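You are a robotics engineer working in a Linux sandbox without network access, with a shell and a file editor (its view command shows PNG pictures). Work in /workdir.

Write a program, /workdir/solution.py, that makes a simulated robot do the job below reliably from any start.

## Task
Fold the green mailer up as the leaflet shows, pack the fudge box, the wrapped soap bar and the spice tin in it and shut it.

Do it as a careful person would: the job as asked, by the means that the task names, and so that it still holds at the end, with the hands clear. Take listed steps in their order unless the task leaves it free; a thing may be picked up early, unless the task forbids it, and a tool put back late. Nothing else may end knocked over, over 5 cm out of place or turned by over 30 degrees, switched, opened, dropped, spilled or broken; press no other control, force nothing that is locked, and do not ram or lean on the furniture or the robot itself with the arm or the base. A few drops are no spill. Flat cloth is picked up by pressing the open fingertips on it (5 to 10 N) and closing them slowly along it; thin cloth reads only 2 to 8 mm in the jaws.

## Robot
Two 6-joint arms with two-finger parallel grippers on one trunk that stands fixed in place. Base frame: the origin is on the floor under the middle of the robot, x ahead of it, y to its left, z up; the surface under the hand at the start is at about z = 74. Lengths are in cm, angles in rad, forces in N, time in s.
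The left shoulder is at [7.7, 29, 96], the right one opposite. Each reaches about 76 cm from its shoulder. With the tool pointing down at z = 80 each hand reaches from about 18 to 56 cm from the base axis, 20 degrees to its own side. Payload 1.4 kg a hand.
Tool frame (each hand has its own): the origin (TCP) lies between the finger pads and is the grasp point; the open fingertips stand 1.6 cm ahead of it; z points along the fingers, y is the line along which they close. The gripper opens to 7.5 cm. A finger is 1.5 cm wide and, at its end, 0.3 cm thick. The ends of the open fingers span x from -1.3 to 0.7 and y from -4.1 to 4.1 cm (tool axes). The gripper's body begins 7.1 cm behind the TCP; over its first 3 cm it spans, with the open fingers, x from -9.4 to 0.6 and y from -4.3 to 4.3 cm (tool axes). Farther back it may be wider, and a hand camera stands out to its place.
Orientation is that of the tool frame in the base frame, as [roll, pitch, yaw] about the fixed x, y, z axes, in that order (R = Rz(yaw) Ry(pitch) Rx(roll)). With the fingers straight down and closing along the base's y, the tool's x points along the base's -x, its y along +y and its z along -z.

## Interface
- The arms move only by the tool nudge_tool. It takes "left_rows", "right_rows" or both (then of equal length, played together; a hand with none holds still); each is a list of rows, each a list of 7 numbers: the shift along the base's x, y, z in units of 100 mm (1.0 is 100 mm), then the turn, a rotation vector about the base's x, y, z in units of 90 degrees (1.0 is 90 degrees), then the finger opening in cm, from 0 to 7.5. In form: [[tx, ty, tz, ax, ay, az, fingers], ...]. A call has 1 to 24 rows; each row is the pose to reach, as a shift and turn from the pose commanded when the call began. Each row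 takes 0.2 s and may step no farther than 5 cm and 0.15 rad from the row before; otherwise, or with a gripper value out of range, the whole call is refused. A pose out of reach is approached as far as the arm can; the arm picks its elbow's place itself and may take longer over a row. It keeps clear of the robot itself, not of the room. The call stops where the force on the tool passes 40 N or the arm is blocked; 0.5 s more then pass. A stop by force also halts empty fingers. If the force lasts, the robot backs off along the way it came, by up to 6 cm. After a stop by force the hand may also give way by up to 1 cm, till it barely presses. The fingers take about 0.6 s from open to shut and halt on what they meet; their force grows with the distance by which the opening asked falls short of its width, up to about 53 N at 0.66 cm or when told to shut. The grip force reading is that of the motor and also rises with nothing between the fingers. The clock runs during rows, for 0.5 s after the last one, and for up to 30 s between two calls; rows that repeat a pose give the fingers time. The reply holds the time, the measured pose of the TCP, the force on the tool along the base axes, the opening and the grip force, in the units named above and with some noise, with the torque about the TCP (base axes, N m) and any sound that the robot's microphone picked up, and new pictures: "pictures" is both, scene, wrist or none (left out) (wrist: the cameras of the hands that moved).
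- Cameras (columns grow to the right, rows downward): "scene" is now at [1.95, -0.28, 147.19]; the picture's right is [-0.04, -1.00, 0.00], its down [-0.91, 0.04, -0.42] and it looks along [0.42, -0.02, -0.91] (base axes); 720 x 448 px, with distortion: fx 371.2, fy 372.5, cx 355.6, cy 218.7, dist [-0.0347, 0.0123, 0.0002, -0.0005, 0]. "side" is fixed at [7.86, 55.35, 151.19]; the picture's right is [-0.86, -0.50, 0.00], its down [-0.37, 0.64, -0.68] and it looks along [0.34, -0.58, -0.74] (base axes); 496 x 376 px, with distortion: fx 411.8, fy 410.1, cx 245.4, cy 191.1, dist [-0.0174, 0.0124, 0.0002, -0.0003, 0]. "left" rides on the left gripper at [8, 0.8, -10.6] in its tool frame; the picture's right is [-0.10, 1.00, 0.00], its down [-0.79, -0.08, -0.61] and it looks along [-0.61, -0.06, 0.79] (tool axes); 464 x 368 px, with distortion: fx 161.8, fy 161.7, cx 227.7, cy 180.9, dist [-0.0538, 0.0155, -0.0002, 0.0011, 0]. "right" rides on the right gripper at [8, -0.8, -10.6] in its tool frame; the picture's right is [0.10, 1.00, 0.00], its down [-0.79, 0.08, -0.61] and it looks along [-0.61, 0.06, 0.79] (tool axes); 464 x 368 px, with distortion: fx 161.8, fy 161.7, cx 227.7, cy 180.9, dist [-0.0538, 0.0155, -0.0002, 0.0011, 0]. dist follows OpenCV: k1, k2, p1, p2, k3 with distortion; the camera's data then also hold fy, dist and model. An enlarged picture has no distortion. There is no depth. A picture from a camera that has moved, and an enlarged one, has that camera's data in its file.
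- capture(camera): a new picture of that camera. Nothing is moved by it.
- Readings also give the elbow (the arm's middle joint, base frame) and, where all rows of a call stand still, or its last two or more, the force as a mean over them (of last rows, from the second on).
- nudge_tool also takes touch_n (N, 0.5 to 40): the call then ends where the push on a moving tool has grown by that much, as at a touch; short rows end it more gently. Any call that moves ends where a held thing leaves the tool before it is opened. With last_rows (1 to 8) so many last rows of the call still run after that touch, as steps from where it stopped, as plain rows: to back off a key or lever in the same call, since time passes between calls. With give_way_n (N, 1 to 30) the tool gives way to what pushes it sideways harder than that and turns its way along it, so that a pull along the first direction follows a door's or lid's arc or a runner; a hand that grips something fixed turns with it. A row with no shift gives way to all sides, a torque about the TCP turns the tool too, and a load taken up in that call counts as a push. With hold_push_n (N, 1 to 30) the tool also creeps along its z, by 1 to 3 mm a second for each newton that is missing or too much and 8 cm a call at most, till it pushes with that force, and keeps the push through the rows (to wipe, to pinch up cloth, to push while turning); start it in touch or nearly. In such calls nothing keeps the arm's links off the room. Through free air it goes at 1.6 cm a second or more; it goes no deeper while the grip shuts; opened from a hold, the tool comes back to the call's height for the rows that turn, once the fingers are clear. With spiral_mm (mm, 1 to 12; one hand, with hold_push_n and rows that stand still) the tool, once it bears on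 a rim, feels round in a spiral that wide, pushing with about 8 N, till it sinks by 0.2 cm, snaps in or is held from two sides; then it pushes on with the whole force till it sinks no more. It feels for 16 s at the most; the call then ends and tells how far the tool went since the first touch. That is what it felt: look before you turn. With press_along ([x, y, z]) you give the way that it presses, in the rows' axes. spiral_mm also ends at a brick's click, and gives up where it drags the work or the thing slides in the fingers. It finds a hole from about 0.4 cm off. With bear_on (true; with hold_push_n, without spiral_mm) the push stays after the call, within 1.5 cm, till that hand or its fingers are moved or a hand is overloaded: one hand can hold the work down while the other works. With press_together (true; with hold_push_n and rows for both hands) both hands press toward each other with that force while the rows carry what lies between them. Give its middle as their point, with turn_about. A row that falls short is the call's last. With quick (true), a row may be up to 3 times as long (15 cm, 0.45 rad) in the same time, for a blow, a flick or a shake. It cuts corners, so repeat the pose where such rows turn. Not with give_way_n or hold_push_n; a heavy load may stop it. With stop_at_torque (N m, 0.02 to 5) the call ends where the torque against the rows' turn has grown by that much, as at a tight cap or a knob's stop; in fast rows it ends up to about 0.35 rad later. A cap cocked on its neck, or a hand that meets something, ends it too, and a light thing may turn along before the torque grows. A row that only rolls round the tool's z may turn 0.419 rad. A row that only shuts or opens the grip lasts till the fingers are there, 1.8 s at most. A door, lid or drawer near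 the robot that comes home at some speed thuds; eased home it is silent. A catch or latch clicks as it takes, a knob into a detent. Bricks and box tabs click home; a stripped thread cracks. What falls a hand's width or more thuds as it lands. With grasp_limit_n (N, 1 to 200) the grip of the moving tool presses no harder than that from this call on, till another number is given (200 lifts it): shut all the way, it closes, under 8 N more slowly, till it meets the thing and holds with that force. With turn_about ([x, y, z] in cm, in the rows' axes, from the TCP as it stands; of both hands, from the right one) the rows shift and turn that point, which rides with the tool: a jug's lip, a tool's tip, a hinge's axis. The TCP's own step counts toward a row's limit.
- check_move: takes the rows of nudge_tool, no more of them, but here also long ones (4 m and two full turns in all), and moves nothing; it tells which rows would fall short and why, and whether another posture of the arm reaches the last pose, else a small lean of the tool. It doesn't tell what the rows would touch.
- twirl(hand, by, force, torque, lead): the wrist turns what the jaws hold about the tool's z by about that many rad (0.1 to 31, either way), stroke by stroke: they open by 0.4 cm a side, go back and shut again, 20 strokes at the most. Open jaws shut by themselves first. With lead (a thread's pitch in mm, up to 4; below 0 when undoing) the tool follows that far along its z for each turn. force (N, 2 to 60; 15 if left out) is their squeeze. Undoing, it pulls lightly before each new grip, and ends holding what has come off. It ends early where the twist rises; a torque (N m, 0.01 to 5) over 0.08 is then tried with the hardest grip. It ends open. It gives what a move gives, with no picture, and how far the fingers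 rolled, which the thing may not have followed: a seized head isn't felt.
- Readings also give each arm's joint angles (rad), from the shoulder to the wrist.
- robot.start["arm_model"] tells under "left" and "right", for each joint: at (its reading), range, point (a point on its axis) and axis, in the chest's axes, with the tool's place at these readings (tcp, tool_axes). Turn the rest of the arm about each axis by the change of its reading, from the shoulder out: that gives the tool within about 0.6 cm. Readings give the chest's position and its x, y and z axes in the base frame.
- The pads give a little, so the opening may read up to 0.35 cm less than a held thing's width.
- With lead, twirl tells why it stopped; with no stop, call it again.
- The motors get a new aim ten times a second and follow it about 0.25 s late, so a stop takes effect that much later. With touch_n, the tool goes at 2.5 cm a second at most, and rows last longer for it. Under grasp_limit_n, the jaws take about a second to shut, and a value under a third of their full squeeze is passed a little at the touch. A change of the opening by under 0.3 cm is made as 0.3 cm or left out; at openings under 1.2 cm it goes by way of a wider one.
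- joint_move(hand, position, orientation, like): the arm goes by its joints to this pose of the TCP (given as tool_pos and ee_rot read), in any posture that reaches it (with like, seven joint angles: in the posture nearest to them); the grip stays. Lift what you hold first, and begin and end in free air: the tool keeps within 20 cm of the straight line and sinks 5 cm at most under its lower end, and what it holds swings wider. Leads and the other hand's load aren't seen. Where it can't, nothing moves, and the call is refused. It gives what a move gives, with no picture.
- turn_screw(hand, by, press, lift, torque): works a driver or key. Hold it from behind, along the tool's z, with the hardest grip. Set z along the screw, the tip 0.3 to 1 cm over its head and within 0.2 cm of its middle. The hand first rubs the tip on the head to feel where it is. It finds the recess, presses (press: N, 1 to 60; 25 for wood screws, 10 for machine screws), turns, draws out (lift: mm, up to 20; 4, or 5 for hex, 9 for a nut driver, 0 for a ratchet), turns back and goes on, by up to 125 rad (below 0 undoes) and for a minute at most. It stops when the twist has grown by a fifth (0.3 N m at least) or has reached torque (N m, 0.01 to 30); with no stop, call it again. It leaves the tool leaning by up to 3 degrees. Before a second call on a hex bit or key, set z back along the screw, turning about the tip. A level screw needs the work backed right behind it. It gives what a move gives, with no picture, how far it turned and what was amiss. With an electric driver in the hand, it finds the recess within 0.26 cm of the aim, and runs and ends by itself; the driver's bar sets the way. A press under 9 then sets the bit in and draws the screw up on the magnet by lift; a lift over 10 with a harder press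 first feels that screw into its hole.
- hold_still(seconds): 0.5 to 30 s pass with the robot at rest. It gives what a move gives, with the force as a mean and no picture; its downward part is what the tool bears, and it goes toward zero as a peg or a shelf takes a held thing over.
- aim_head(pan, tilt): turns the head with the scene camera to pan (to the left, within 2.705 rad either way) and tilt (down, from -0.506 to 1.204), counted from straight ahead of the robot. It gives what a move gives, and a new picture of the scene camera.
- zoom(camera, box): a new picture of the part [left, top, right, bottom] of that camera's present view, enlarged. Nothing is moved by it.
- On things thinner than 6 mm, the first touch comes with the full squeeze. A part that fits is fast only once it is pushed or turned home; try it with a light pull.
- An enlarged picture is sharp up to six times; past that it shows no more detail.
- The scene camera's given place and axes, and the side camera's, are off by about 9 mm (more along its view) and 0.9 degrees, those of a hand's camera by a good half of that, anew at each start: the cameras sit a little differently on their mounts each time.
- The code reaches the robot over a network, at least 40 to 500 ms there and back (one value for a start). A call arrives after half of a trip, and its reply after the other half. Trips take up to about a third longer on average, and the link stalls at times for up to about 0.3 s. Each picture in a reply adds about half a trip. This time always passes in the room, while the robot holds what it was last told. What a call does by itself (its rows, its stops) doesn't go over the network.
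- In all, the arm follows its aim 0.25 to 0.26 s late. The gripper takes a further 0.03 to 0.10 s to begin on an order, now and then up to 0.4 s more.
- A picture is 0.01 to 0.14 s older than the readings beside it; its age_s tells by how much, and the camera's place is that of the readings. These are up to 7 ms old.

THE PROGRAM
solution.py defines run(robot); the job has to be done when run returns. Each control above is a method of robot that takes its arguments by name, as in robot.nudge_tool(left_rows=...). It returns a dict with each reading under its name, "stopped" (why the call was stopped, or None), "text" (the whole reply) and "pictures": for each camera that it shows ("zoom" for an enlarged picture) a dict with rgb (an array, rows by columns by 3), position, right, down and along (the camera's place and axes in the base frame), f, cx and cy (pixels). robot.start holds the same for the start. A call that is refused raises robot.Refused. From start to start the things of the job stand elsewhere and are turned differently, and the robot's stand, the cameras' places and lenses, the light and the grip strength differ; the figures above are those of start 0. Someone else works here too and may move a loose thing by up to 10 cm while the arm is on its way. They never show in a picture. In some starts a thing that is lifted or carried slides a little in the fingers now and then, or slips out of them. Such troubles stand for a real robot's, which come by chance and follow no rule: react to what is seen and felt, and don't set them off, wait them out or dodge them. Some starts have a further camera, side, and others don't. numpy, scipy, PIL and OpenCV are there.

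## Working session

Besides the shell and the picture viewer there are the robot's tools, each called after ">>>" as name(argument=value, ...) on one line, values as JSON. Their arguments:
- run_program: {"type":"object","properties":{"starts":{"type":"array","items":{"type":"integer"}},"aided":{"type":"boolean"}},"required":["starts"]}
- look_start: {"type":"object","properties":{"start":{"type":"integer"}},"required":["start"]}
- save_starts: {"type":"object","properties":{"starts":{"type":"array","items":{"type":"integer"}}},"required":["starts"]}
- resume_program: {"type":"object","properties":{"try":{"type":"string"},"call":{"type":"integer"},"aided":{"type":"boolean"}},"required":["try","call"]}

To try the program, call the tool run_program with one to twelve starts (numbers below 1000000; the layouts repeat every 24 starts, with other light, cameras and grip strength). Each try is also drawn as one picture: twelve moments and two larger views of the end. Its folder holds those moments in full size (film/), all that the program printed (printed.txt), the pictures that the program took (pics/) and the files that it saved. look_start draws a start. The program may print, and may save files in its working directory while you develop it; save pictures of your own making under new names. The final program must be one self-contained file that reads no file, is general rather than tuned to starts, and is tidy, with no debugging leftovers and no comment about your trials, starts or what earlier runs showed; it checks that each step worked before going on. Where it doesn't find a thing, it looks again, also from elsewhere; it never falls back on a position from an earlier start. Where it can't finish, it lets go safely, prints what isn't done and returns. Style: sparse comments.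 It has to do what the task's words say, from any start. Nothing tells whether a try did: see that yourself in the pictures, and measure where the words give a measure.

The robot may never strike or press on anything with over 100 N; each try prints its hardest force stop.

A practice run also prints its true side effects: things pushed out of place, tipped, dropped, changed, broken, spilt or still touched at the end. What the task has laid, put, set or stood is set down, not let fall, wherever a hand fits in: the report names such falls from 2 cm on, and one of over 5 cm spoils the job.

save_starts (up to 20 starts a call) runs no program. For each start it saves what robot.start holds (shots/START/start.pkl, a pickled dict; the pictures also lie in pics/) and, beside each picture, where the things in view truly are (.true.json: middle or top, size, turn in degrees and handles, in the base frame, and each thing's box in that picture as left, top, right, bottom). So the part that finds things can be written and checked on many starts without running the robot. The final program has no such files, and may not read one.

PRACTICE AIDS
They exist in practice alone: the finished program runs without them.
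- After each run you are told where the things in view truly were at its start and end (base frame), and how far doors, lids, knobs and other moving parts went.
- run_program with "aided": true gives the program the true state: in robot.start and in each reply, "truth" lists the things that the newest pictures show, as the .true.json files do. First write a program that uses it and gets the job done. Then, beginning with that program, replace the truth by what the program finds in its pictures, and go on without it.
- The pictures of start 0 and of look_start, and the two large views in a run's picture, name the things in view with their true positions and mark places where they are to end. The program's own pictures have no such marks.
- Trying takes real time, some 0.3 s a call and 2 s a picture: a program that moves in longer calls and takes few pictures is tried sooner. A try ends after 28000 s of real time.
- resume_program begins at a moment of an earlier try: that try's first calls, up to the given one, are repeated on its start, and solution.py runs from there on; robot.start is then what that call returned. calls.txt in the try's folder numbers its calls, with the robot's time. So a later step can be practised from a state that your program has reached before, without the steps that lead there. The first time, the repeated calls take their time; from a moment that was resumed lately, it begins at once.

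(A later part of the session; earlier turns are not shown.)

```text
truly, parts that move: green mailer right front ear turns from 90 (shut) to 0 (open) degrees: -0 at the start, -76.9 to 172 on the way, 89.6 at the end; green mailer right outer wall turns from 90 (shut) to 0 (open) degrees: -0 at the start, -3.9 to 96.4 on the way, 89.6 at the end; green mailer right wall top turns from 90 (shut) to 0 (open) degrees: 0 at the start, -1.8 to 95 on the way, 92.2 at the end; green mailer left front ear turns from 90 (shut) to 0 (open) degrees: -0 at the start, -76.9 to 172 on the way, 89.6 at the end; green mailer right inner wall turns from 90 (shut) to 0 (open) degrees: 0 at the start, -0.1 to 139.8 on the way, 87.1 at the end; green mailer front wall turns from 90 (shut) to 0 (open) degrees: 0 at the start, 0 to 160.9 on the way, 89.2 at the end; green mailer left outer wall turns from 90 (shut) to 0 (open) degrees: -0 at the start, -6.1 to 92 on the way, 89.6 at the end; green mailer left wall top turns from 90 (shut) to 0 (open) degrees: 0 at the start, -2 to 94.3 on the way, 92.4 at the end
pack was stopped: the good isn't in the fingers
FINISHED
steps 1 2 3 4 5 6 7 8 9 11 12 13 14 15 16 16 18 19 20 21 21 t 1084

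start 483: the program ran to its end; ended at 1275 s after 567 calls; force stops 0; side effects: none; picture: runs/127_start483/film.png
truly, at the start (base frame, cm): green mailer middle [43.2, 7.7, 74.1], turned -143.0 degrees; fudge box middle [34.5, -30.1, 75.0], turned -93.0 degrees; green mailer inside top [43.5, 7.3, 74.3], turned -143.0 degrees; wrapped soap bar middle [48.0, -29.6, 75.0], turned -69.0 degrees; spice tin middle [43.6, 34.1, 75.0], turned -87.0 degrees; green mailer right inner wall middle [27.6, -4.2, 74.1], turned to 0.0 degrees (shut 90.0, open 0.0); green mailer right back ear middle [38.9, -6.4, 74.1], turned to 0.0 degrees (shut 90.0, open 0.0); green mailer right wall top middle [30.3, -2.2, 74.1], turned to 0.0 degrees (shut 90.0, open 0.0); green mailer right outer wall middle [33.0, -0.1, 74.1], turned to -0.0 degrees (shut 90.0, open 0.0); green mailer right lid wing middle [45.0, -12.7, 74.1], turned to 0.0 degrees (shut 90.0, open 0.0); green mailer right front ear middle [28.5, 7.3, 74.1], turned to -0.0 degrees (shut 90.0, open 0.0); green mailer front wall middle [38.0, 14.6, 74.1], turned to 0.0 degrees (shut 90.0, open 0.0); green mailer back wall middle [48.5, 0.7, 74.1], turned to -0.0 degrees (shut 90.0, open 0.0); green mailer left front ear middle [47.6, 21.7, 74.1], turned to -0.0 degrees (shut 90.0, open 0.0); green mailer lid middle [53.7, -6.1, 74.1], turned to -0.0 degrees (shut 90.0, open 0.0); green mailer left outer wall middle [53.5, 15.4, 74.1], turned to -0.0 degrees (shut 90.0, open 0.0)
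truly, at the end (base frame, cm): green mailer middle [40.0, -0.6, 74.1], turned -86.0 degrees; fudge box middle [40.5, -6.0, 75.3], turned -175.0 degrees; green mailer inside top [40.4, -0.5, 74.3], turned -86.0 degrees; wrapped soap bar middle [39.6, 4.5, 75.3], turned 5.0 degrees; spice tin middle [40.1, -0.8, 75.3], turned -173.0 degrees; green mailer right wall top middle [40.7, -10.1, 80.2], turned to 92.1 degrees (shut 90.0, open 0.0); green mailer right front ear middle [37.6, -10.3, 77.1], turned to 89.6 degrees (shut 90.0, open 0.0); green mailer left wall top middle [39.3, 8.9, 80.2], turned to 92.4 degrees (shut 90.0, open 0.0); green mailer right outer wall middle [40.8, -10.4, 77.2], turned to 89.6 degrees (shut 90.0, open 0.0); green mailer left front ear middle [36.1, 8.7, 77.1], turned to 89.6 degrees (shut 90.0, open 0.0); green mailer right inner wall middle [40.7, -9.7, 77.2], turned to 87.2 degrees (shut 90.0, open 0.0); green mailer right lid wing middle [40.7, -9.3, 77.8], turned to 89.0 degrees (shut 90.0, open 0.0); green mailer left outer wall middle [39.3, 9.3, 77.2], turned to 89.6 degrees (shut 90.0, open 0.0); green mailer left inner wall middle [39.3, 8.5, 77.2], turned to 86.9 degrees (shut 90.0, open 0.0); green mailer left lid wing middle [39.4, 8.1, 77.8], turned to 89.0 degrees (shut 90.0, open 0.0); green mailer right back ear middle [43.8, -9.8, 77.0], turned to 89.5 degrees (shut 90.0, open 0.0)
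truly, parts that move: green mailer right inner wall turns from 90 (shut) to 0 (open) degrees: 0 at the start, 0 to 137.5 on the way, 87.2 at the end; green mailer right back ear turns from 90 (shut) to 0 (open) degrees: 0 at the start, -23.4 to 155.2 on the way, 89.5 at the end; green mailer right wall top turns from 90 (shut) to 0 (open) degrees: 0 at the start, -2 to 95.1 on the way, 92.1 at the end; green mailer right outer wall turns from 90 (shut) to 0 (open) degrees: -0 at the start, -3.1 to 97.2 on the way, 89.6 at the end; green mailer right lid wing turns from 90 (shut) to 0 (open) degrees: 0 at the start, -2.5 to 146.6 on the way, 89 at the end; green mailer right front ear turns from 90 (shut) to 0 (open) degrees: -0 at the start, -75.7 to 172 on the way, 89.6 at the end; green mailer front wall turns from 90 (shut) to 0 (open) degrees: 0 at the start, 0 to 160.6 on the way, 89.2 at the end; green mailer back wall turns from 90 (shut) to 0 (open) degrees: -0 at the start, -0 to 147.6 on the way, 91.2 at the end
pack was stopped: the good isn't in the fingers
FINISHED
steps 1 2 3 4 5 6 7 8 9 11 12 13 14 14 15 16 18 19 20 21 21 t 1274

start 484: the program ran to its end; ended at 1118 s after 550 calls; force stops 0; side effects: none; picture: runs/127_start484/film.png
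truly, at the start (base frame, cm): green mailer middle [38.9, 12.5, 74.1], turned -144.0 degrees; fudge box middle [33.1, -26.4, 75.0], turned -95.0 degrees; green mailer inside top [39.1, 12.1, 74.3], turned -144.0 degrees; wrapped soap bar middle [44.7, -24.8, 75.0], turned -65.0 degrees; spice tin middle [40.7, 34.1, 75.0], turned -75.0 degrees; green mailer right inner wall middle [23.1, 0.8, 74.1], turned to 0.0 degrees (shut 90.0, open 0.0); green mailer right back ear middle [34.3, -1.5, 74.1], turned to 0.0 degrees (shut 90.0, open 0.0); green mailer right wall top middle [25.8, 2.8, 74.1], turned to 0.0 degrees (shut 90.0, open 0.0); green mailer front wall middle [33.8, 19.4, 74.1], turned to 0.0 degrees (shut 90.0, open 0.0); green mailer right outer wall middle [28.5, 4.8, 74.1], turned to -0.0 degrees (shut 90.0, open 0.0); green mailer right front ear middle [24.2, 12.2, 74.1], turned to -0.0 degrees (shut 90.0, open 0.0); green mailer right lid wing middle [40.4, -8.0, 74.1], turned to 0.0 degrees (shut 90.0, open 0.0); green mailer left front ear middle [43.5, 26.5, 74.1], turned to -0.0 degrees (shut 90.0, open 0.0); green mailer back wall middle [44.1, 5.4, 74.1], turned to -0.0 degrees (shut 90.0, open 0.0); green mailer lid middle [49.1, -1.4, 74.1], turned to -0.0 degrees (shut 90.0, open 0.0); green mailer left outer wall middle [49.3, 20.1, 74.1], turned to -0.0 degrees (shut 90.0, open 0.0)
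truly, at the end (base frame, cm): green mailer middle [40.8, 2.5, 74.1], turned -91.0 degrees; fudge box middle [40.0, -2.8, 75.3], turned 177.0 degrees; green mailer inside top [41.2, 2.5, 74.3], turned -91.0 degrees; wrapped soap bar middle [40.1, 7.4, 75.3], turned 4.0 degrees; spice tin middle [40.9, 2.4, 75.3], turned -170.0 degrees; green mailer left wall top middle [40.9, 12.0, 80.2], turned to 92.9 degrees (shut 90.0, open 0.0); green mailer left front ear middle [37.7, 12.0, 77.1], turned to 89.5 degrees (shut 90.0, open 0.0); green mailer left outer wall middle [40.9, 12.4, 77.2], turned to 89.6 degrees (shut 90.0, open 0.0); green mailer left inner wall middle [40.9, 11.6, 77.2], turned to 86.4 degrees (shut 90.0, open 0.0); green mailer left lid wing middle [41.0, 11.2, 77.8], turned to 89.0 degrees (shut 90.0, open 0.0); green mailer left back ear middle [44.0, 12.0, 77.0], turned to 89.5 degrees (shut 90.0, open 0.0); green mailer right wall top middle [40.7, -7.0, 80.2], turned to 92.4 degrees (shut 90.0, open 0.0); green mailer right front ear middle [37.5, -7.0, 77.1], turned to 89.5 degrees (shut 90.0, open 0.0); green mailer right outer wall middle [40.7, -7.4, 77.2], turned to 89.6 degrees (shut 90.0, open 0.0); green mailer right inner wall middle [40.7, -6.6, 77.2], turned to 86.9 degrees (shut 90.0, open 0.0); green mailer right lid wing middle [40.8, -6.2, 77.8], turned to 89.0 degrees (shut 90.0, open 0.0)
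truly, parts that move: green mailer right inner wall turns from 90 (shut) to 0 (open) degrees: 0 at the start, -0.1 to 135.7 on the way, 86.9 at the end; green mailer right back ear turns from 90 (shut) to 0 (open) degrees: 0 at the start, -23.2 to 160 on the way, 89.5 at the end; green mailer right wall top turns from 90 (shut) to 0 (open) degrees: 0 at the start, -1.8 to 95 on the way, 92.4 at the end; green mailer front wall turns from 90 (shut) to 0 (open) degrees: 0 at the start, 0 to 160.1 on the way, 89.2 at the end; green mailer right outer wall turns from 90 (shut) to 0 (open) degrees: -0 at the start, -6 to 98 on the way, 89.6 at the end; green mailer right front ear turns from 90 (shut) to 0 (open) degrees: -0 at the start, -73.3 to 172 on the way, 89.5 at the end; green mailer right lid wing turns from 90 (shut) to 0 (open) degrees: 0 at the start, -1.5 to 143.6 on the way, 89 at the end; green mailer left front ear turns from 90 (shut) to 0 (open) degrees: -0 at the start, -73.3 to 172 on the way, 89.5 at the end
pack was stopped: stopped in row 5 (right hand): the held thing left the tool; the commanded pose is now the measured one
FINISHED
steps 1 2 3 4 5 6 7 8 9 11 12 13 14 15 15 16 18 19 20 21 21 t 1118

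start 486: the program ran to its end; ended at 1065 s after 517 calls; force stops 0; side effects: none; picture: runs/127_start486/film.png
truly, at the start (base frame, cm): green mailer middle [27.9, -6.5, 74.1], turned -70.0 degrees; fudge box middle [28.9, -39.7, 75.0], turned -67.0 degrees; green mailer inside top [28.3, -6.4, 74.3], turned -70.0 degrees; wrapped soap bar middle [40.1, -34.1, 75.0], turned -69.0 degrees; spice tin middle [32.5, 27.0, 75.0], turned -100.0 degrees; green mailer right inner wall middle [34.8, -24.9, 74.1], turned to 0.0 degrees (shut 90.0, open 0.0); green mailer right wall top middle [33.6, -21.8, 74.1], turned to 0.0 degrees (shut 90.0, open 0.0); green mailer left outer wall middle [23.5, 5.6, 74.1], turned to -0.0 degrees (shut 90.0, open 0.0); green mailer right outer wall middle [32.4, -18.6, 74.1], turned to -0.0 degrees (shut 90.0, open 0.0); green mailer left back ear middle [31.8, 7.7, 74.1], turned to 0.0 degrees (shut 90.0, open 0.0); green mailer left wall top middle [22.3, 8.8, 74.1], turned to 0.0 degrees (shut 90.0, open 0.0); green mailer back wall middle [36.1, -3.5, 74.1], turned to -0.0 degrees (shut 90.0, open 0.0); green mailer right front ear middle [24.1, -20.7, 74.1], turned to -0.0 degrees (shut 90.0, open 0.0); green mailer left front ear middle [15.7, 1.8, 74.1], turned to -0.0 degrees (shut 90.0, open 0.0); green mailer left inner wall middle [21.1, 11.9, 74.1], turned to 0.0 degrees (shut 90.0, open 0.0); green mailer right back ear middle [40.1, -14.8, 74.1], turned to 0.0 degrees (shut 90.0, open 0.0)
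truly, at the end (base frame, cm): green mailer middle [42.1, -2.9, 74.1], turned -92.0 degrees; fudge box middle [41.8, -8.2, 75.3], turned 0.0 degrees; green mailer inside top [42.5, -2.9, 74.3], turned -92.0 degrees; wrapped soap bar middle [41.8, 2.0, 75.3], turned 4.0 degrees; spice tin middle [41.6, -3.1, 75.3], turned 174.0 degrees; green mailer right wall top middle [41.8, -12.4, 80.2], turned to 92.1 degrees (shut 90.0, open 0.0); green mailer right front ear middle [38.7, -12.3, 77.1], turned to 89.5 degrees (shut 90.0, open 0.0); green mailer right outer wall middle [41.8, -12.7, 77.2], turned to 89.6 degrees (shut 90.0, open 0.0); green mailer right inner wall middle [41.9, -12.0, 77.2], turned to 87.2 degrees (shut 90.0, open 0.0); green mailer right lid wing middle [41.9, -11.6, 77.8], turned to 89.0 degrees (shut 90.0, open 0.0); green mailer right back ear middle [44.9, -12.5, 77.0], turned to 89.5 degrees (shut 90.0, open 0.0); green mailer left wall top middle [42.4, 6.6, 80.2], turned to 92.6 degrees (shut 90.0, open 0.0); napkin middle [57.2, -58.3, 76.7], its own corners [[61.1, -58.1, 74.6], [65.0, -64.4, 76.5], [48.7, -71.2, 74.6], [49.4, -46.4, 78.4]], 36% lying open; green mailer left front ear middle [39.2, 6.7, 77.1], turned to 89.5 degrees (shut 90.0, open 0.0); green mailer left outer wall middle [42.4, 7.0, 77.2], turned to 89.6 degrees (shut 90.0, open 0.0); linen basket middle [57.0, -60.5, 77.2], turned -90.0 degrees
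truly, parts that move: green mailer right inner wall turns from 90 (shut) to 0 (open) degrees: 0 at the start, 0 to 136.8 on the way, 87.2 at the end; green mailer right wall top turns from 90 (shut) to 0 (open) degrees: 0 at the start, -1.4 to 95 on the way, 92.1 at the end; green mailer left outer wall turns from 90 (shut) to 0 (open) degrees: -0 at the start, -5.9 to 92 on the way, 89.6 at the end; green mailer right outer wall turns from 90 (shut) to 0 (open) degrees: -0 at the start, -4.2 to 96 on the way, 89.6 at the end; green mailer left back ear turns from 90 (shut) to 0 (open) degrees: 0 at the start, -23.3 to 162.4 on the way, 89.5 at the end; green mailer left wall top turns from 90 (shut) to 0 (open) degrees: 0 at the start, -1.8 to 94.6 on the way, 92.6 at the end; green mailer back wall turns from 90 (shut) to 0 (open) degrees: -0 at the start, -0 to 147.6 on the way, 91.2 at the end; green mailer right front ear turns from 90 (shut) to 0 (open) degrees: -0 at the start, -77 to 172 on the way, 89.5 at the end
FINISHED
steps 1 2 3 4 5 6 7 8 9 11 12 13 14 15 16 18 19 20 21 21 t 1065

start 491: the program ran to its end; ended at 1062 s after 526 calls; force stops 1, the hardest at 40 N; side effects: none; picture: runs/127_start491/film.png
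truly, at the start (base frame, cm): green mailer middle [44.1, 4.7, 74.1], turned -90.0 degrees; fudge box middle [36.9, -32.8, 75.0], turned -104.0 degrees; green mailer inside top [44.5, 4.7, 74.3], turned -90.0 degrees; wrapped soap bar middle [47.3, -29.3, 75.0], turned -76.0 degrees; spice tin middle [42.5, 31.9, 75.0], turned -94.0 degrees; green mailer right inner wall middle [44.2, -14.9, 74.1], turned to 0.0 degrees (shut 90.0, open 0.0); green mailer right wall top middle [44.2, -11.6, 74.1], turned to 0.0 degrees (shut 90.0, open 0.0); green mailer front wall middle [35.4, 4.7, 74.1], turned to 0.0 degrees (shut 90.0, open 0.0); green mailer right front ear middle [35.6, -7.3, 74.1], turned to -0.0 degrees (shut 90.0, open 0.0); green mailer right outer wall middle [44.2, -8.2, 74.1], turned to -0.0 degrees (shut 90.0, open 0.0); green mailer left front ear middle [35.5, 16.7, 74.1], turned to -0.0 degrees (shut 90.0, open 0.0); green mailer right back ear middle [52.7, -7.2, 74.1], turned to 0.0 degrees (shut 90.0, open 0.0); green mailer left outer wall middle [44.0, 17.6, 74.1], turned to -0.0 degrees (shut 90.0, open 0.0); green mailer left wall top middle [44.0, 21.0, 74.1], turned to 0.0 degrees (shut 90.0, open 0.0); green mailer left inner wall middle [44.0, 24.3, 74.1], turned to 0.0 degrees (shut 90.0, open 0.0); green mailer right lid wing middle [61.5, -6.1, 74.1], turned to 0.0 degrees (shut 90.0, open 0.0)
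truly, at the end (base frame, cm): green mailer middle [40.9, -2.3, 74.1], turned -92.0 degrees; fudge box middle [40.5, -7.9, 75.3], turned 178.0 degrees; green mailer inside top [41.3, -2.3, 74.3], turned -92.0 degrees; wrapped soap bar middle [40.4, 2.5, 75.3], turned -178.0 degrees; spice tin middle [40.7, -2.4, 75.3], turned 169.0 degrees; green mailer right wall top middle [40.6, -11.8, 80.2], turned to 92.5 degrees (shut 90.0, open 0.0); green mailer right front ear middle [37.4, -11.7, 77.1], turned to 89.5 degrees (shut 90.0, open 0.0); green mailer right outer wall middle [40.6, -12.1, 77.2], turned to 89.6 degrees (shut 90.0, open 0.0); green mailer right inner wall middle [40.6, -11.4, 77.2], turned to 86.8 degrees (shut 90.0, open 0.0); green mailer right lid wing middle [40.7, -11.0, 77.8], turned to 89.0 degrees (shut 90.0, open 0.0); green mailer right back ear middle [43.7, -11.9, 77.0], turned to 89.5 degrees (shut 90.0, open 0.0); green mailer left wall top middle [41.2, 7.2, 80.3], turned to 88.8 degrees (shut 90.0, open 0.0); green mailer left front ear middle [38.0, 7.3, 77.1], turned to 89.5 degrees (shut 90.0, open 0.0); green mailer left outer wall middle [41.2, 7.6, 77.2], turned to 89.5 degrees (shut 90.0, open 0.0); green mailer left inner wall middle [41.2, 6.8, 77.3], turned to 90.5 degrees (shut 90.0, open 0.0); green mailer left lid wing middle [41.2, 6.4, 77.8], turned to 89.0 degrees (shut 90.0, open 0.0)
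truly, parts that move: green mailer right inner wall turns from 90 (shut) to 0 (open) degrees: 0 at the start, 0 to 136.9 on the way, 86.8 at the end; green mailer right wall top turns from 90 (shut) to 0 (open) degrees: 0 at the start, -1.8 to 95 on the way, 92.5 at the end; green mailer front wall turns from 90 (shut) to 0 (open) degrees: 0 at the start, 0 to 160.6 on the way, 89.2 at the end; green mailer right front ear turns from 90 (shut) to 0 (open) degrees: -0 at the start, -76 to 172 on the way, 89.5 at the end; green mailer right outer wall turns from 90 (shut) to 0 (open) degrees: -0 at the start, -5 to 96.4 on the way, 89.6 at the end; green mailer left front ear turns from 90 (shut) to 0 (open) degrees: -0 at the start, -76 to 172 on the way, 89.5 at the end; green mailer right back ear turns from 90 (shut) to 0 (open) degrees: 0 at the start, -22.7 to 156.2 on the way, 89.5 at the end; green mailer left outer wall turns from 90 (shut) to 0 (open) degrees: -0 at the start, -6.8 to 92.5 on the way, 89.5 at the end
roll_side was stopped: stopped in row 1 (right hand): the force on the tool passed its limit at 40 N (the readings are from after the stop); the commanded pose 
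FINISHED
steps 1 2 3 4 5 6 7 8 9 11 12 13 14 15 16 18 19 20 21 21 t 1062

start 494: the program ran to its end; ended at 1247 s after 627 calls; force stops 1, the hardest at 48 N; side effects: none; picture: runs/127_start494/film.png
truly, at the start (base frame, cm): green mailer middle [30.2, -6.8, 74.1], turned -120.0 degrees; fudge box middle [23.5, -33.7, 75.0], turned -92.0 degrees; green mailer inside top [30.5, -7.0, 74.3], turned -120.0 degrees; wrapped soap bar middle [36.7, -33.8, 75.0], turned -62.0 degrees; spice tin middle [33.6, 32.4, 75.0], turned -53.0 degrees; green mailer front wall middle [22.6, -2.5, 74.1], turned to 0.0 degrees (shut 90.0, open 0.0); green mailer left front ear middle [28.7, 7.9, 74.1], turned to -0.0 degrees (shut 90.0, open 0.0); green mailer right back ear middle [31.6, -21.4, 74.1], turned to 0.0 degrees (shut 90.0, open 0.0); green mailer right lid wing middle [39.8, -24.9, 74.1], turned to 0.0 degrees (shut 90.0, open 0.0); green mailer left outer wall middle [36.6, 4.4, 74.1], turned to -0.0 degrees (shut 90.0, open 0.0); green mailer right inner wall middle [20.4, -23.8, 74.1], turned to 0.0 degrees (shut 90.0, open 0.0); green mailer right wall top middle [22.1, -20.9, 74.1], turned to 0.0 degrees (shut 90.0, open 0.0); green mailer left wall top middle [38.2, 7.4, 74.1], turned to 0.0 degrees (shut 90.0, open 0.0); green mailer right outer wall middle [23.8, -18.0, 74.1], turned to -0.0 degrees (shut 90.0, open 0.0); green mailer back wall middle [37.7, -11.1, 74.1], turned to -0.0 degrees (shut 90.0, open 0.0); green mailer right front ear middle [16.8, -12.9, 74.1], turned to -0.0 degrees (shut 90.0, open 0.0)
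truly, at the end (base frame, cm): green mailer middle [38.9, 0.0, 74.1], turned -87.0 degrees; fudge box middle [39.0, -5.7, 75.3], turned 4.0 degrees; green mailer inside top [39.3, 0.0, 74.3], turned -87.0 degrees; wrapped soap bar middle [38.3, 4.8, 75.3], turned 7.0 degrees; spice tin middle [38.8, -0.1, 75.3], turned -148.0 degrees; green mailer left wall top middle [38.4, 9.5, 80.2], turned to 92.8 degrees (shut 90.0, open 0.0); green mailer right wall top middle [39.5, -9.5, 80.2], turned to 92.5 degrees (shut 90.0, open 0.0); green mailer right front ear middle [36.3, -9.7, 77.1], turned to 89.6 degrees (shut 90.0, open 0.0); green mailer left front ear middle [35.2, 9.3, 77.1], turned to 89.5 degrees (shut 90.0, open 0.0); green mailer left outer wall middle [38.3, 9.8, 77.2], turned to 89.6 degrees (shut 90.0, open 0.0); green mailer right outer wall middle [39.5, -9.9, 77.2], turned to 89.6 degrees (shut 90.0, open 0.0); green mailer left inner wall middle [38.4, 9.1, 77.2], turned to 86.5 degrees (shut 90.0, open 0.0); green mailer left lid wing middle [38.5, 8.7, 77.8], turned to 89.0 degrees (shut 90.0, open 0.0); napkin middle [57.2, -53.3, 76.7], its own corners [[61.1, -53.1, 74.6], [65.0, -59.4, 76.5], [48.7, -66.2, 74.6], [49.4, -41.4, 78.4]], 36% lying open; green mailer right inner wall middle [39.4, -9.2, 77.2], turned to 86.8 degrees (shut 90.0, open 0.0); green mailer right lid wing middle [39.5, -8.8, 77.8], turned to 89.0 degrees (shut 90.0, open 0.0)
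truly, parts that move: green mailer front wall turns from 90 (shut) to 0 (open) degrees: 0 at the start, 0 to 161.1 on the way, 89.2 at the end; green mailer left front ear turns from 90 (shut) to 0 (open) degrees: -0 at the start, -77.7 to 172 on the way, 89.5 at the end; green mailer right back ear turns from 90 (shut) to 0 (open) degrees: 0 at the start, -24.2 to 160.4 on the way, 89.5 at the end; green mailer right lid wing turns from 90 (shut) to 0 (open) degrees: 0 at the start, -2.9 to 143.1 on the way, 89 at the end; green mailer left outer wall turns from 90 (shut) to 0 (open) degrees: -0 at the start, -6.6 to 91.9 on the way, 89.6 at the end; green mailer right inner wall turns from 90 (shut) to 0 (open) degrees: 0 at the start, 0 to 135.9 on the way, 86.8 at the end; green mailer right wall top turns from 90 (shut) to 0 (open) degrees: 0 at the start, -2.4 to 95 on the way, 92.5 at the end; green mailer left wall top turns from 90 (shut) to 0 (open) degrees: 0 at the start, -2.6 to 95 on the way, 92.8 at the end
roll_side was stopped: stopped in row 3 (left hand): the arm was blocked; the commanded pose is now the measured one
roll_side was stopped: stopped in row 2 (right hand): the force on the tool passed its limit at 48 N (the readings are from after the stop); the commanded pose 
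FINISHED
steps 1 2 3 4 5 6 7 8 9 11 11 11 12 13 14 15 16 18 19 20 21 21 t 1247

start 497: the program ran to its end; ended at 1069 s after 522 calls; force stops 0; side effects: none; picture: runs/127_start497/film.png
truly, at the start (base frame, cm): green mailer middle [28.9, -4.9, 74.1], turned -82.0 degrees; fudge box middle [28.1, -41.3, 75.0], turned -92.0 degrees; green mailer inside top [29.2, -4.8, 74.3], turned -82.0 degrees; wrapped soap bar middle [37.6, -44.5, 75.0], turned -115.0 degrees; spice tin middle [32.3, 22.3, 75.0], turned -107.0 degrees; green mailer left outer wall middle [27.0, 7.9, 74.1], turned to -0.0 degrees (shut 90.0, open 0.0); green mailer front wall middle [20.3, -6.1, 74.1], turned to 0.0 degrees (shut 90.0, open 0.0); green mailer left front ear middle [18.7, 5.8, 74.1], turned to -0.0 degrees (shut 90.0, open 0.0); green mailer back wall middle [37.5, -3.6, 74.1], turned to -0.0 degrees (shut 90.0, open 0.0); green mailer left wall top middle [26.5, 11.3, 74.1], turned to 0.0 degrees (shut 90.0, open 0.0); green mailer left back ear middle [35.6, 8.2, 74.1], turned to 0.0 degrees (shut 90.0, open 0.0); green mailer right inner wall middle [31.6, -24.3, 74.1], turned to 0.0 degrees (shut 90.0, open 0.0); green mailer left inner wall middle [26.1, 14.5, 74.1], turned to 0.0 degrees (shut 90.0, open 0.0); green mailer right wall top middle [31.2, -21.0, 74.1], turned to 0.0 degrees (shut 90.0, open 0.0); green mailer right outer wall middle [30.7, -17.6, 74.1], turned to -0.0 degrees (shut 90.0, open 0.0); green mailer right front ear middle [22.1, -18.0, 74.1], turned to -0.0 degrees (shut 90.0, open 0.0)
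truly, at the end (base frame, cm): green mailer middle [40.0, 0.1, 74.1], turned -89.0 degrees; fudge box middle [40.1, -5.3, 75.3], turned 0.0 degrees; green mailer inside top [40.4, 0.1, 74.3], turned -89.0 degrees; wrapped soap bar middle [39.7, 4.9, 75.3], turned -175.0 degrees; spice tin middle [40.0, 0.1, 75.3], turned 170.0 degrees; green mailer right wall top middle [40.2, -9.4, 80.2], turned to 92.3 degrees (shut 90.0, open 0.0); green mailer left wall top middle [39.8, 9.6, 80.2], turned to 92.9 degrees (shut 90.0, open 0.0); green mailer right front ear middle [37.0, -9.5, 77.1], turned to 89.5 degrees (shut 90.0, open 0.0); green mailer left front ear middle [36.6, 9.6, 77.1], turned to 89.5 degrees (shut 90.0, open 0.0); green mailer right outer wall middle [40.2, -9.7, 77.2], turned to 89.6 degrees (shut 90.0, open 0.0); green mailer left outer wall middle [39.8, 10.0, 77.2], turned to 89.6 degrees (shut 90.0, open 0.0); green mailer right inner wall middle [40.2, -9.0, 77.2], turned to 87.0 degrees (shut 90.0, open 0.0); green mailer right lid wing middle [40.3, -8.6, 77.8], turned to 89.0 degrees (shut 90.0, open 0.0); green mailer left inner wall middle [39.8, 9.3, 77.2], turned to 86.4 degrees (shut 90.0, open 0.0); green mailer left lid wing middle [39.9, 8.9, 77.8], turned to 89.0 degrees (shut 90.0, open 0.0); green mailer right back ear middle [43.3, -9.3, 77.0], turned to 89.5 degrees (shut 90.0, open 0.0)
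truly, parts that move: green mailer left outer wall turns from 90 (shut) to 0 (open) degrees: -0 at the start, -7 to 91.9 on the way, 89.6 at the end; green mailer front wall turns from 90 (shut) to 0 (open) degrees: 0 at the start, 0 to 161 on the way, 89.2 at the end; green mailer left front ear turns from 90 (shut) to 0 (open) degrees: -0 at the start, -77.5 to 172 on the way, 89.5 at the end; green mailer back wall turns from 90 (shut) to 0 (open) degrees: -0 at the start, -0 to 147.5 on the way, 91.2 at the end; green mailer left wall top turns from 90 (shut) to 0 (open) degrees: 0 at the start, -1.6 to 95 on the way, 92.9 at the end; green mailer left back ear turns from 90 (shut) to 0 (open) degrees: 0 at the start, -23.1 to 159.5 on the way, 89.5 at the end; green mailer right inner wall turns from 90 (shut) to 0 (open) degrees: 0 at the start, 0 to 134 on the way, 87 at the end; green mailer left inner wall turns from 90 (shut) to 0 (open) degrees: 0 at the start, 0 to 139.2 on the way, 86.4 at the end
FINISHED
steps 1 2 3 4 5 6 7 8 9 11 12 13 14 15 16 18 19 20 21 21 t 1069

start 499: the program ran to its end; ended at 1243 s after 576 calls; force stops 0; side effects: none; picture: runs/127_start499/film.png
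truly, at the start (base frame, cm): green mailer middle [33.0, -4.0, 74.1], turned -139.0 degrees; fudge box middle [23.1, -40.1, 75.0], turned -81.0 degrees; green mailer inside top [33.3, -4.3, 74.3], turned -139.0 degrees; wrapped soap bar middle [40.0, -38.9, 75.0], turned -72.0 degrees; spice tin middle [32.2, 24.7, 75.0], turned -75.0 degrees; green mailer front wall middle [27.3, 2.6, 74.1], turned to 0.0 degrees (shut 90.0, open 0.0); green mailer right lid wing middle [36.1, -24.2, 74.1], turned to 0.0 degrees (shut 90.0, open 0.0); green mailer right back ear middle [29.6, -18.3, 74.1], turned to 0.0 degrees (shut 90.0, open 0.0); green mailer left front ear middle [36.4, 10.3, 74.1], turned to -0.0 degrees (shut 90.0, open 0.0); green mailer right front ear middle [18.3, -5.4, 74.1], turned to -0.0 degrees (shut 90.0, open 0.0); green mailer right inner wall middle [18.2, -16.8, 74.1], turned to 0.0 degrees (shut 90.0, open 0.0); green mailer right wall top middle [20.7, -14.7, 74.1], turned to 0.0 degrees (shut 90.0, open 0.0); green mailer left outer wall middle [42.8, 4.5, 74.1], turned to -0.0 degrees (shut 90.0, open 0.0); green mailer right outer wall middle [23.3, -12.4, 74.1], turned to -0.0 degrees (shut 90.0, open 0.0); green mailer back wall middle [38.7, -10.6, 74.1], turned to -0.0 degrees (shut 90.0, open 0.0); green mailer left wall top middle [45.3, 6.7, 74.1], turned to 0.0 degrees (shut 90.0, open 0.0)
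truly, at the end (base frame, cm): green mailer middle [40.8, 0.0, 74.1], turned -91.0 degrees; fudge box middle [40.5, -5.5, 75.3], turned 179.0 degrees; green mailer inside top [41.2, -0.1, 74.3], turned -91.0 degrees; wrapped soap bar middle [40.9, 5.0, 75.3], turned 2.0 degrees; spice tin middle [40.8, -0.4, 75.3], turned -105.0 degrees; green mailer right wall top middle [40.6, -9.6, 80.2], turned to 92.1 degrees (shut 90.0, open 0.0); green mailer left wall top middle [41.0, 9.5, 80.2], turned to 92.4 degrees (shut 90.0, open 0.0); green mailer right front ear middle [37.4, -9.5, 77.1], turned to 89.6 degrees (shut 90.0, open 0.0); green mailer left front ear middle [37.8, 9.5, 77.1], turned to 89.5 degrees (shut 90.0, open 0.0); green mailer right outer wall middle [40.6, -9.9, 77.2], turned to 89.6 degrees (shut 90.0, open 0.0); green mailer right inner wall middle [40.6, -9.2, 77.2], turned to 87.2 degrees (shut 90.0, open 0.0); green mailer left outer wall middle [41.0, 9.8, 77.2], turned to 89.6 degrees (shut 90.0, open 0.0); green mailer right lid wing middle [40.7, -8.8, 77.8], turned to 89.0 degrees (shut 90.0, open 0.0); green mailer left inner wall middle [41.0, 9.1, 77.2], turned to 86.9 degrees (shut 90.0, open 0.0); green mailer left lid wing middle [41.0, 8.7, 77.8], turned to 89.0 degrees (shut 90.0, open 0.0); green mailer right back ear middle [43.7, -9.6, 77.0], turned to 89.5 degrees (shut 90.0, open 0.0)
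truly, parts that move: green mailer front wall turns from 90 (shut) to 0 (open) degrees: 0 at the start, 0 to 160.7 on the way, 89.3 at the end; green mailer right lid wing turns from 90 (shut) to 0 (open) degrees: 0 at the start, -2.2 to 142.4 on the way, 89 at the end; green mailer right back ear turns from 90 (shut) to 0 (open) degrees: 0 at the start, -22.6 to 157.2 on the way, 89.5 at the end; green mailer left front ear turns from 90 (shut) to 0 (open) degrees: -0 at the start, -76.4 to 172 on the way, 89.5 at the end; green mailer right front ear turns from 90 (shut) to 0 (open) degrees: -0 at the start, -76.4 to 172 on the way, 89.6 at the end; green mailer right inner wall turns from 90 (shut) to 0 (open) degrees: 0 at the start, 0 to 136.8 on the way, 87.2 at the end; green mailer right wall top turns from 90 (shut) to 0 (open) degrees: 0 at the start, -2.4 to 95.1 on the way, 92.1 at the end; green mailer left outer wall turns from 90 (shut) to 0 (open) degrees: -0 at the start, -6.5 to 92.5 on the way, 89.6 at the end
FINISHED
steps 1 2 3 4 5 6 7 8 9 11 12 13 14 14 15 16 18 19 20 21 21 t 1243

start 502: the program ran to its end; ended at 1091 s after 542 calls; force stops 0; side effects: none; picture: runs/127_start502/film.png
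truly, at the start (base frame, cm): green mailer middle [45.5, -0.6, 74.1], turned -94.0 degrees; fudge box middle [41.4, -35.7, 75.0], turned -117.0 degrees; green mailer inside top [45.9, -0.7, 74.3], turned -94.0 degrees; wrapped soap bar middle [52.8, -29.4, 75.0], turned -74.0 degrees; spice tin middle [50.9, 30.4, 75.0], turned -77.0 degrees; green mailer right front ear middle [36.1, -12.0, 74.1], turned to -0.0 degrees (shut 90.0, open 0.0); green mailer right inner wall middle [44.1, -20.2, 74.1], turned to 0.0 degrees (shut 90.0, open 0.0); green mailer right wall top middle [44.3, -16.9, 74.1], turned to 0.0 degrees (shut 90.0, open 0.0); green mailer right outer wall middle [44.6, -13.5, 74.1], turned to -0.0 degrees (shut 90.0, open 0.0); green mailer right back ear middle [53.2, -13.2, 74.1], turned to 0.0 degrees (shut 90.0, open 0.0); green mailer front wall middle [36.9, 0.0, 74.1], turned to 0.0 degrees (shut 90.0, open 0.0); green mailer left inner wall middle [47.0, 18.9, 74.1], turned to 0.0 degrees (shut 90.0, open 0.0); green mailer back wall middle [54.2, -1.3, 74.1], turned to -0.0 degrees (shut 90.0, open 0.0); green mailer left wall top middle [46.7, 15.6, 74.1], turned to 0.0 degrees (shut 90.0, open 0.0); green mailer right lid wing middle [62.0, -12.8, 74.1], turned to 0.0 degrees (shut 90.0, open 0.0); green mailer left front ear middle [37.9, 12.0, 74.1], turned to -0.0 degrees (shut 90.0, open 0.0)
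truly, at the end (base frame, cm): green mailer middle [40.2, 1.7, 74.1], turned -88.0 degrees; fudge box middle [39.7, -3.9, 75.3], turned -178.0 degrees; green mailer inside top [40.6, 1.7, 74.3], turned -88.0 degrees; wrapped soap bar middle [39.5, 6.5, 75.3], turned 4.0 degrees; spice tin middle [40.0, 1.4, 75.3], turned -161.0 degrees; green mailer left wall top middle [39.8, 11.2, 80.2], turned to 92.4 degrees (shut 90.0, open 0.0); green mailer left front ear middle [36.6, 11.1, 77.1], turned to 89.5 degrees (shut 90.0, open 0.0); green mailer left outer wall middle [39.8, 11.5, 77.2], turned to 89.6 degrees (shut 90.0, open 0.0); green mailer left inner wall middle [39.8, 10.8, 77.2], turned to 86.9 degrees (shut 90.0, open 0.0); green mailer left lid wing middle [39.9, 10.4, 77.8], turned to 89.0 degrees (shut 90.0, open 0.0); green mailer right wall top middle [40.5, -7.8, 80.2], turned to 92.2 degrees (shut 90.0, open 0.0); green mailer left back ear middle [42.9, 11.3, 77.0], turned to 89.5 degrees (shut 90.0, open 0.0); green mailer right front ear middle [37.3, -7.9, 77.1], turned to 89.5 degrees (shut 90.0, open 0.0); green mailer right outer wall middle [40.5, -8.2, 77.2], turned to 89.6 degrees (shut 90.0, open 0.0); green mailer right inner wall middle [40.5, -7.5, 77.2], turned to 87.1 degrees (shut 90.0, open 0.0); green mailer right lid wing middle [40.5, -7.1, 77.8], turned to 89.0 degrees (shut 90.0, open 0.0)
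truly, parts that move: green mailer right front ear turns from 90 (shut) to 0 (open) degrees: -0 at the start, -77.6 to 172 on the way, 89.5 at the end; green mailer right inner wall turns from 90 (shut) to 0 (open) degrees: 0 at the start, 0 to 136.8 on the way, 87.1 at the end; green mailer right wall top turns from 90 (shut) to 0 (open) degrees: 0 at the start, -2.1 to 95 on the way, 92.2 at the end; green mailer right outer wall turns from 90 (shut) to 0 (open) degrees: -0 at the start, -3.1 to 98.6 on the way, 89.6 at the end; green mailer right back ear turns from 90 (shut) to 0 (open) degrees: 0 at the start, -23.9 to 155.3 on the way, 89.5 at the end; green mailer front wall turns from 90 (shut) to 0 (open) degrees: 0 at the start, 0 to 161.1 on the way, 89.2 at the end; green mailer left inner wall turns from 90 (shut) to 0 (open) degrees: 0 at the start, 0 to 135.5 on the way, 86.9 at the end; green mailer back wall turns from 90 (shut) to 0 (open) degrees: -0 at the start, -0 to 147.8 on the way, 91.2 at the end
pack was stopped: the good isn't in the fingers
FINISHED
steps 1 2 3 4 5 6 7 8 9 11 12 13 14 15 15 16 18 19 20 21 21 t 1091

start 503: the program ran to its end; ended at 1145 s after 594 calls; force stops 0; side effects: none; picture: runs/127_start503/film.png
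truly, at the start (base frame, cm): green mailer middle [34.1, -9.7, 74.1], turned -107.0 degrees; fudge box middle [31.1, -40.6, 75.0], turned -68.0 degrees; green mailer inside top [34.5, -9.8, 74.3], turned -107.0 degrees; wrapped soap bar middle [43.0, -43.3, 75.0], turned -102.0 degrees; spice tin middle [36.6, 20.2, 75.0], turned -127.0 degrees; green mailer front wall middle [25.8, -7.2, 74.1], turned to 0.0 degrees (shut 90.0, open 0.0); green mailer left front ear middle [29.4, 4.2, 74.1], turned to -0.0 degrees (shut 90.0, open 0.0); green mailer right inner wall middle [28.4, -28.5, 74.1], turned to 0.0 degrees (shut 90.0, open 0.0); green mailer left outer wall middle [37.8, 2.6, 74.1], turned to -0.0 degrees (shut 90.0, open 0.0); green mailer right wall top middle [29.4, -25.3, 74.1], turned to 0.0 degrees (shut 90.0, open 0.0); green mailer left wall top middle [38.8, 5.9, 74.1], turned to 0.0 degrees (shut 90.0, open 0.0); green mailer right back ear middle [38.8, -23.7, 74.1], turned to 0.0 degrees (shut 90.0, open 0.0); green mailer right outer wall middle [30.4, -22.1, 74.1], turned to -0.0 degrees (shut 90.0, open 0.0); green mailer left inner wall middle [39.8, 9.1, 74.1], turned to 0.0 degrees (shut 90.0, open 0.0); green mailer right front ear middle [22.4, -18.7, 74.1], turned to -0.0 degrees (shut 90.0, open 0.0); green mailer right lid wing middle [47.5, -25.2, 74.1], turned to 0.0 degrees (shut 90.0, open 0.0)
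truly, at the end (base frame, cm): green mailer middle [40.1, -0.3, 74.1], turned -88.0 degrees; fudge box middle [40.2, -5.8, 75.3], turned 3.0 degrees; green mailer inside top [40.5, -0.3, 74.3], turned -88.0 degrees; wrapped soap bar middle [39.5, 4.2, 75.3], turned 5.0 degrees; spice tin middle [40.0, -0.8, 75.3], turned 146.0 degrees; green mailer right wall top middle [40.5, -9.8, 80.2], turned to 92.0 degrees (shut 90.0, open 0.0); green mailer left wall top middle [39.8, 9.2, 80.2], turned to 92.3 degrees (shut 90.0, open 0.0); green mailer right front ear middle [37.3, -9.9, 77.1], turned to 89.6 degrees (shut 90.0, open 0.0); green mailer left front ear middle [36.6, 9.1, 77.1], turned to 89.5 degrees (shut 90.0, open 0.0); green mailer right outer wall middle [40.5, -10.2, 77.2], turned to 89.6 degrees (shut 90.0, open 0.0); green mailer left outer wall middle [39.7, 9.5, 77.2], turned to 89.6 degrees (shut 90.0, open 0.0); green mailer right inner wall middle [40.5, -9.4, 77.2], turned to 87.3 degrees (shut 90.0, open 0.0); green mailer right lid wing middle [40.5, -9.0, 77.8], turned to 89.0 degrees (shut 90.0, open 0.0); green mailer left inner wall middle [39.8, 8.8, 77.2], turned to 87.0 degrees (shut 90.0, open 0.0); green mailer left lid wing middle [39.9, 8.4, 77.8], turned to 89.0 degrees (shut 90.0, open 0.0); green mailer left back ear middle [42.9, 9.3, 77.0], turned to 89.5 degrees (shut 90.0, open 0.0)
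truly, parts that move: green mailer front wall turns from 90 (shut) to 0 (open) degrees: 0 at the start, 0 to 161 on the way, 89.2 at the end; green mailer left front ear turns from 90 (shut) to 0 (open) degrees: -0 at the start, -77.3 to 172 on the way, 89.5 at the end; green mailer right inner wall turns from 90 (shut) to 0 (open) degrees: 0 at the start, 0 to 134.7 on the way, 87.3 at the end; green mailer left outer wall turns from 90 (shut) to 0 (open) degrees: -0 at the start, -9.7 to 92.9 on the way, 89.6 at the end; green mailer right wall top turns from 90 (shut) to 0 (open) degrees: 0 at the start, -1.7 to 95 on the way, 92 at the end; green mailer left wall top turns from 90 (shut) to 0 (open) degrees: 0 at the start, -2.2 to 94.5 on the way, 92.3 at the end; green mailer right back ear turns from 90 (shut) to 0 (open) degrees: 0 at the start, -23.4 to 153.9 on the way, 89.5 at the end; green mailer right outer wall turns from 90 (shut) to 0 (open) degrees: -0 at the start, -7.4 to 99.1 on the way, 89.6 at the end
FINISHED
steps 1 2 3 4 5 6 7 8 9 11 12 13 14 15 16 18 19 20 21 21 t 1145
```

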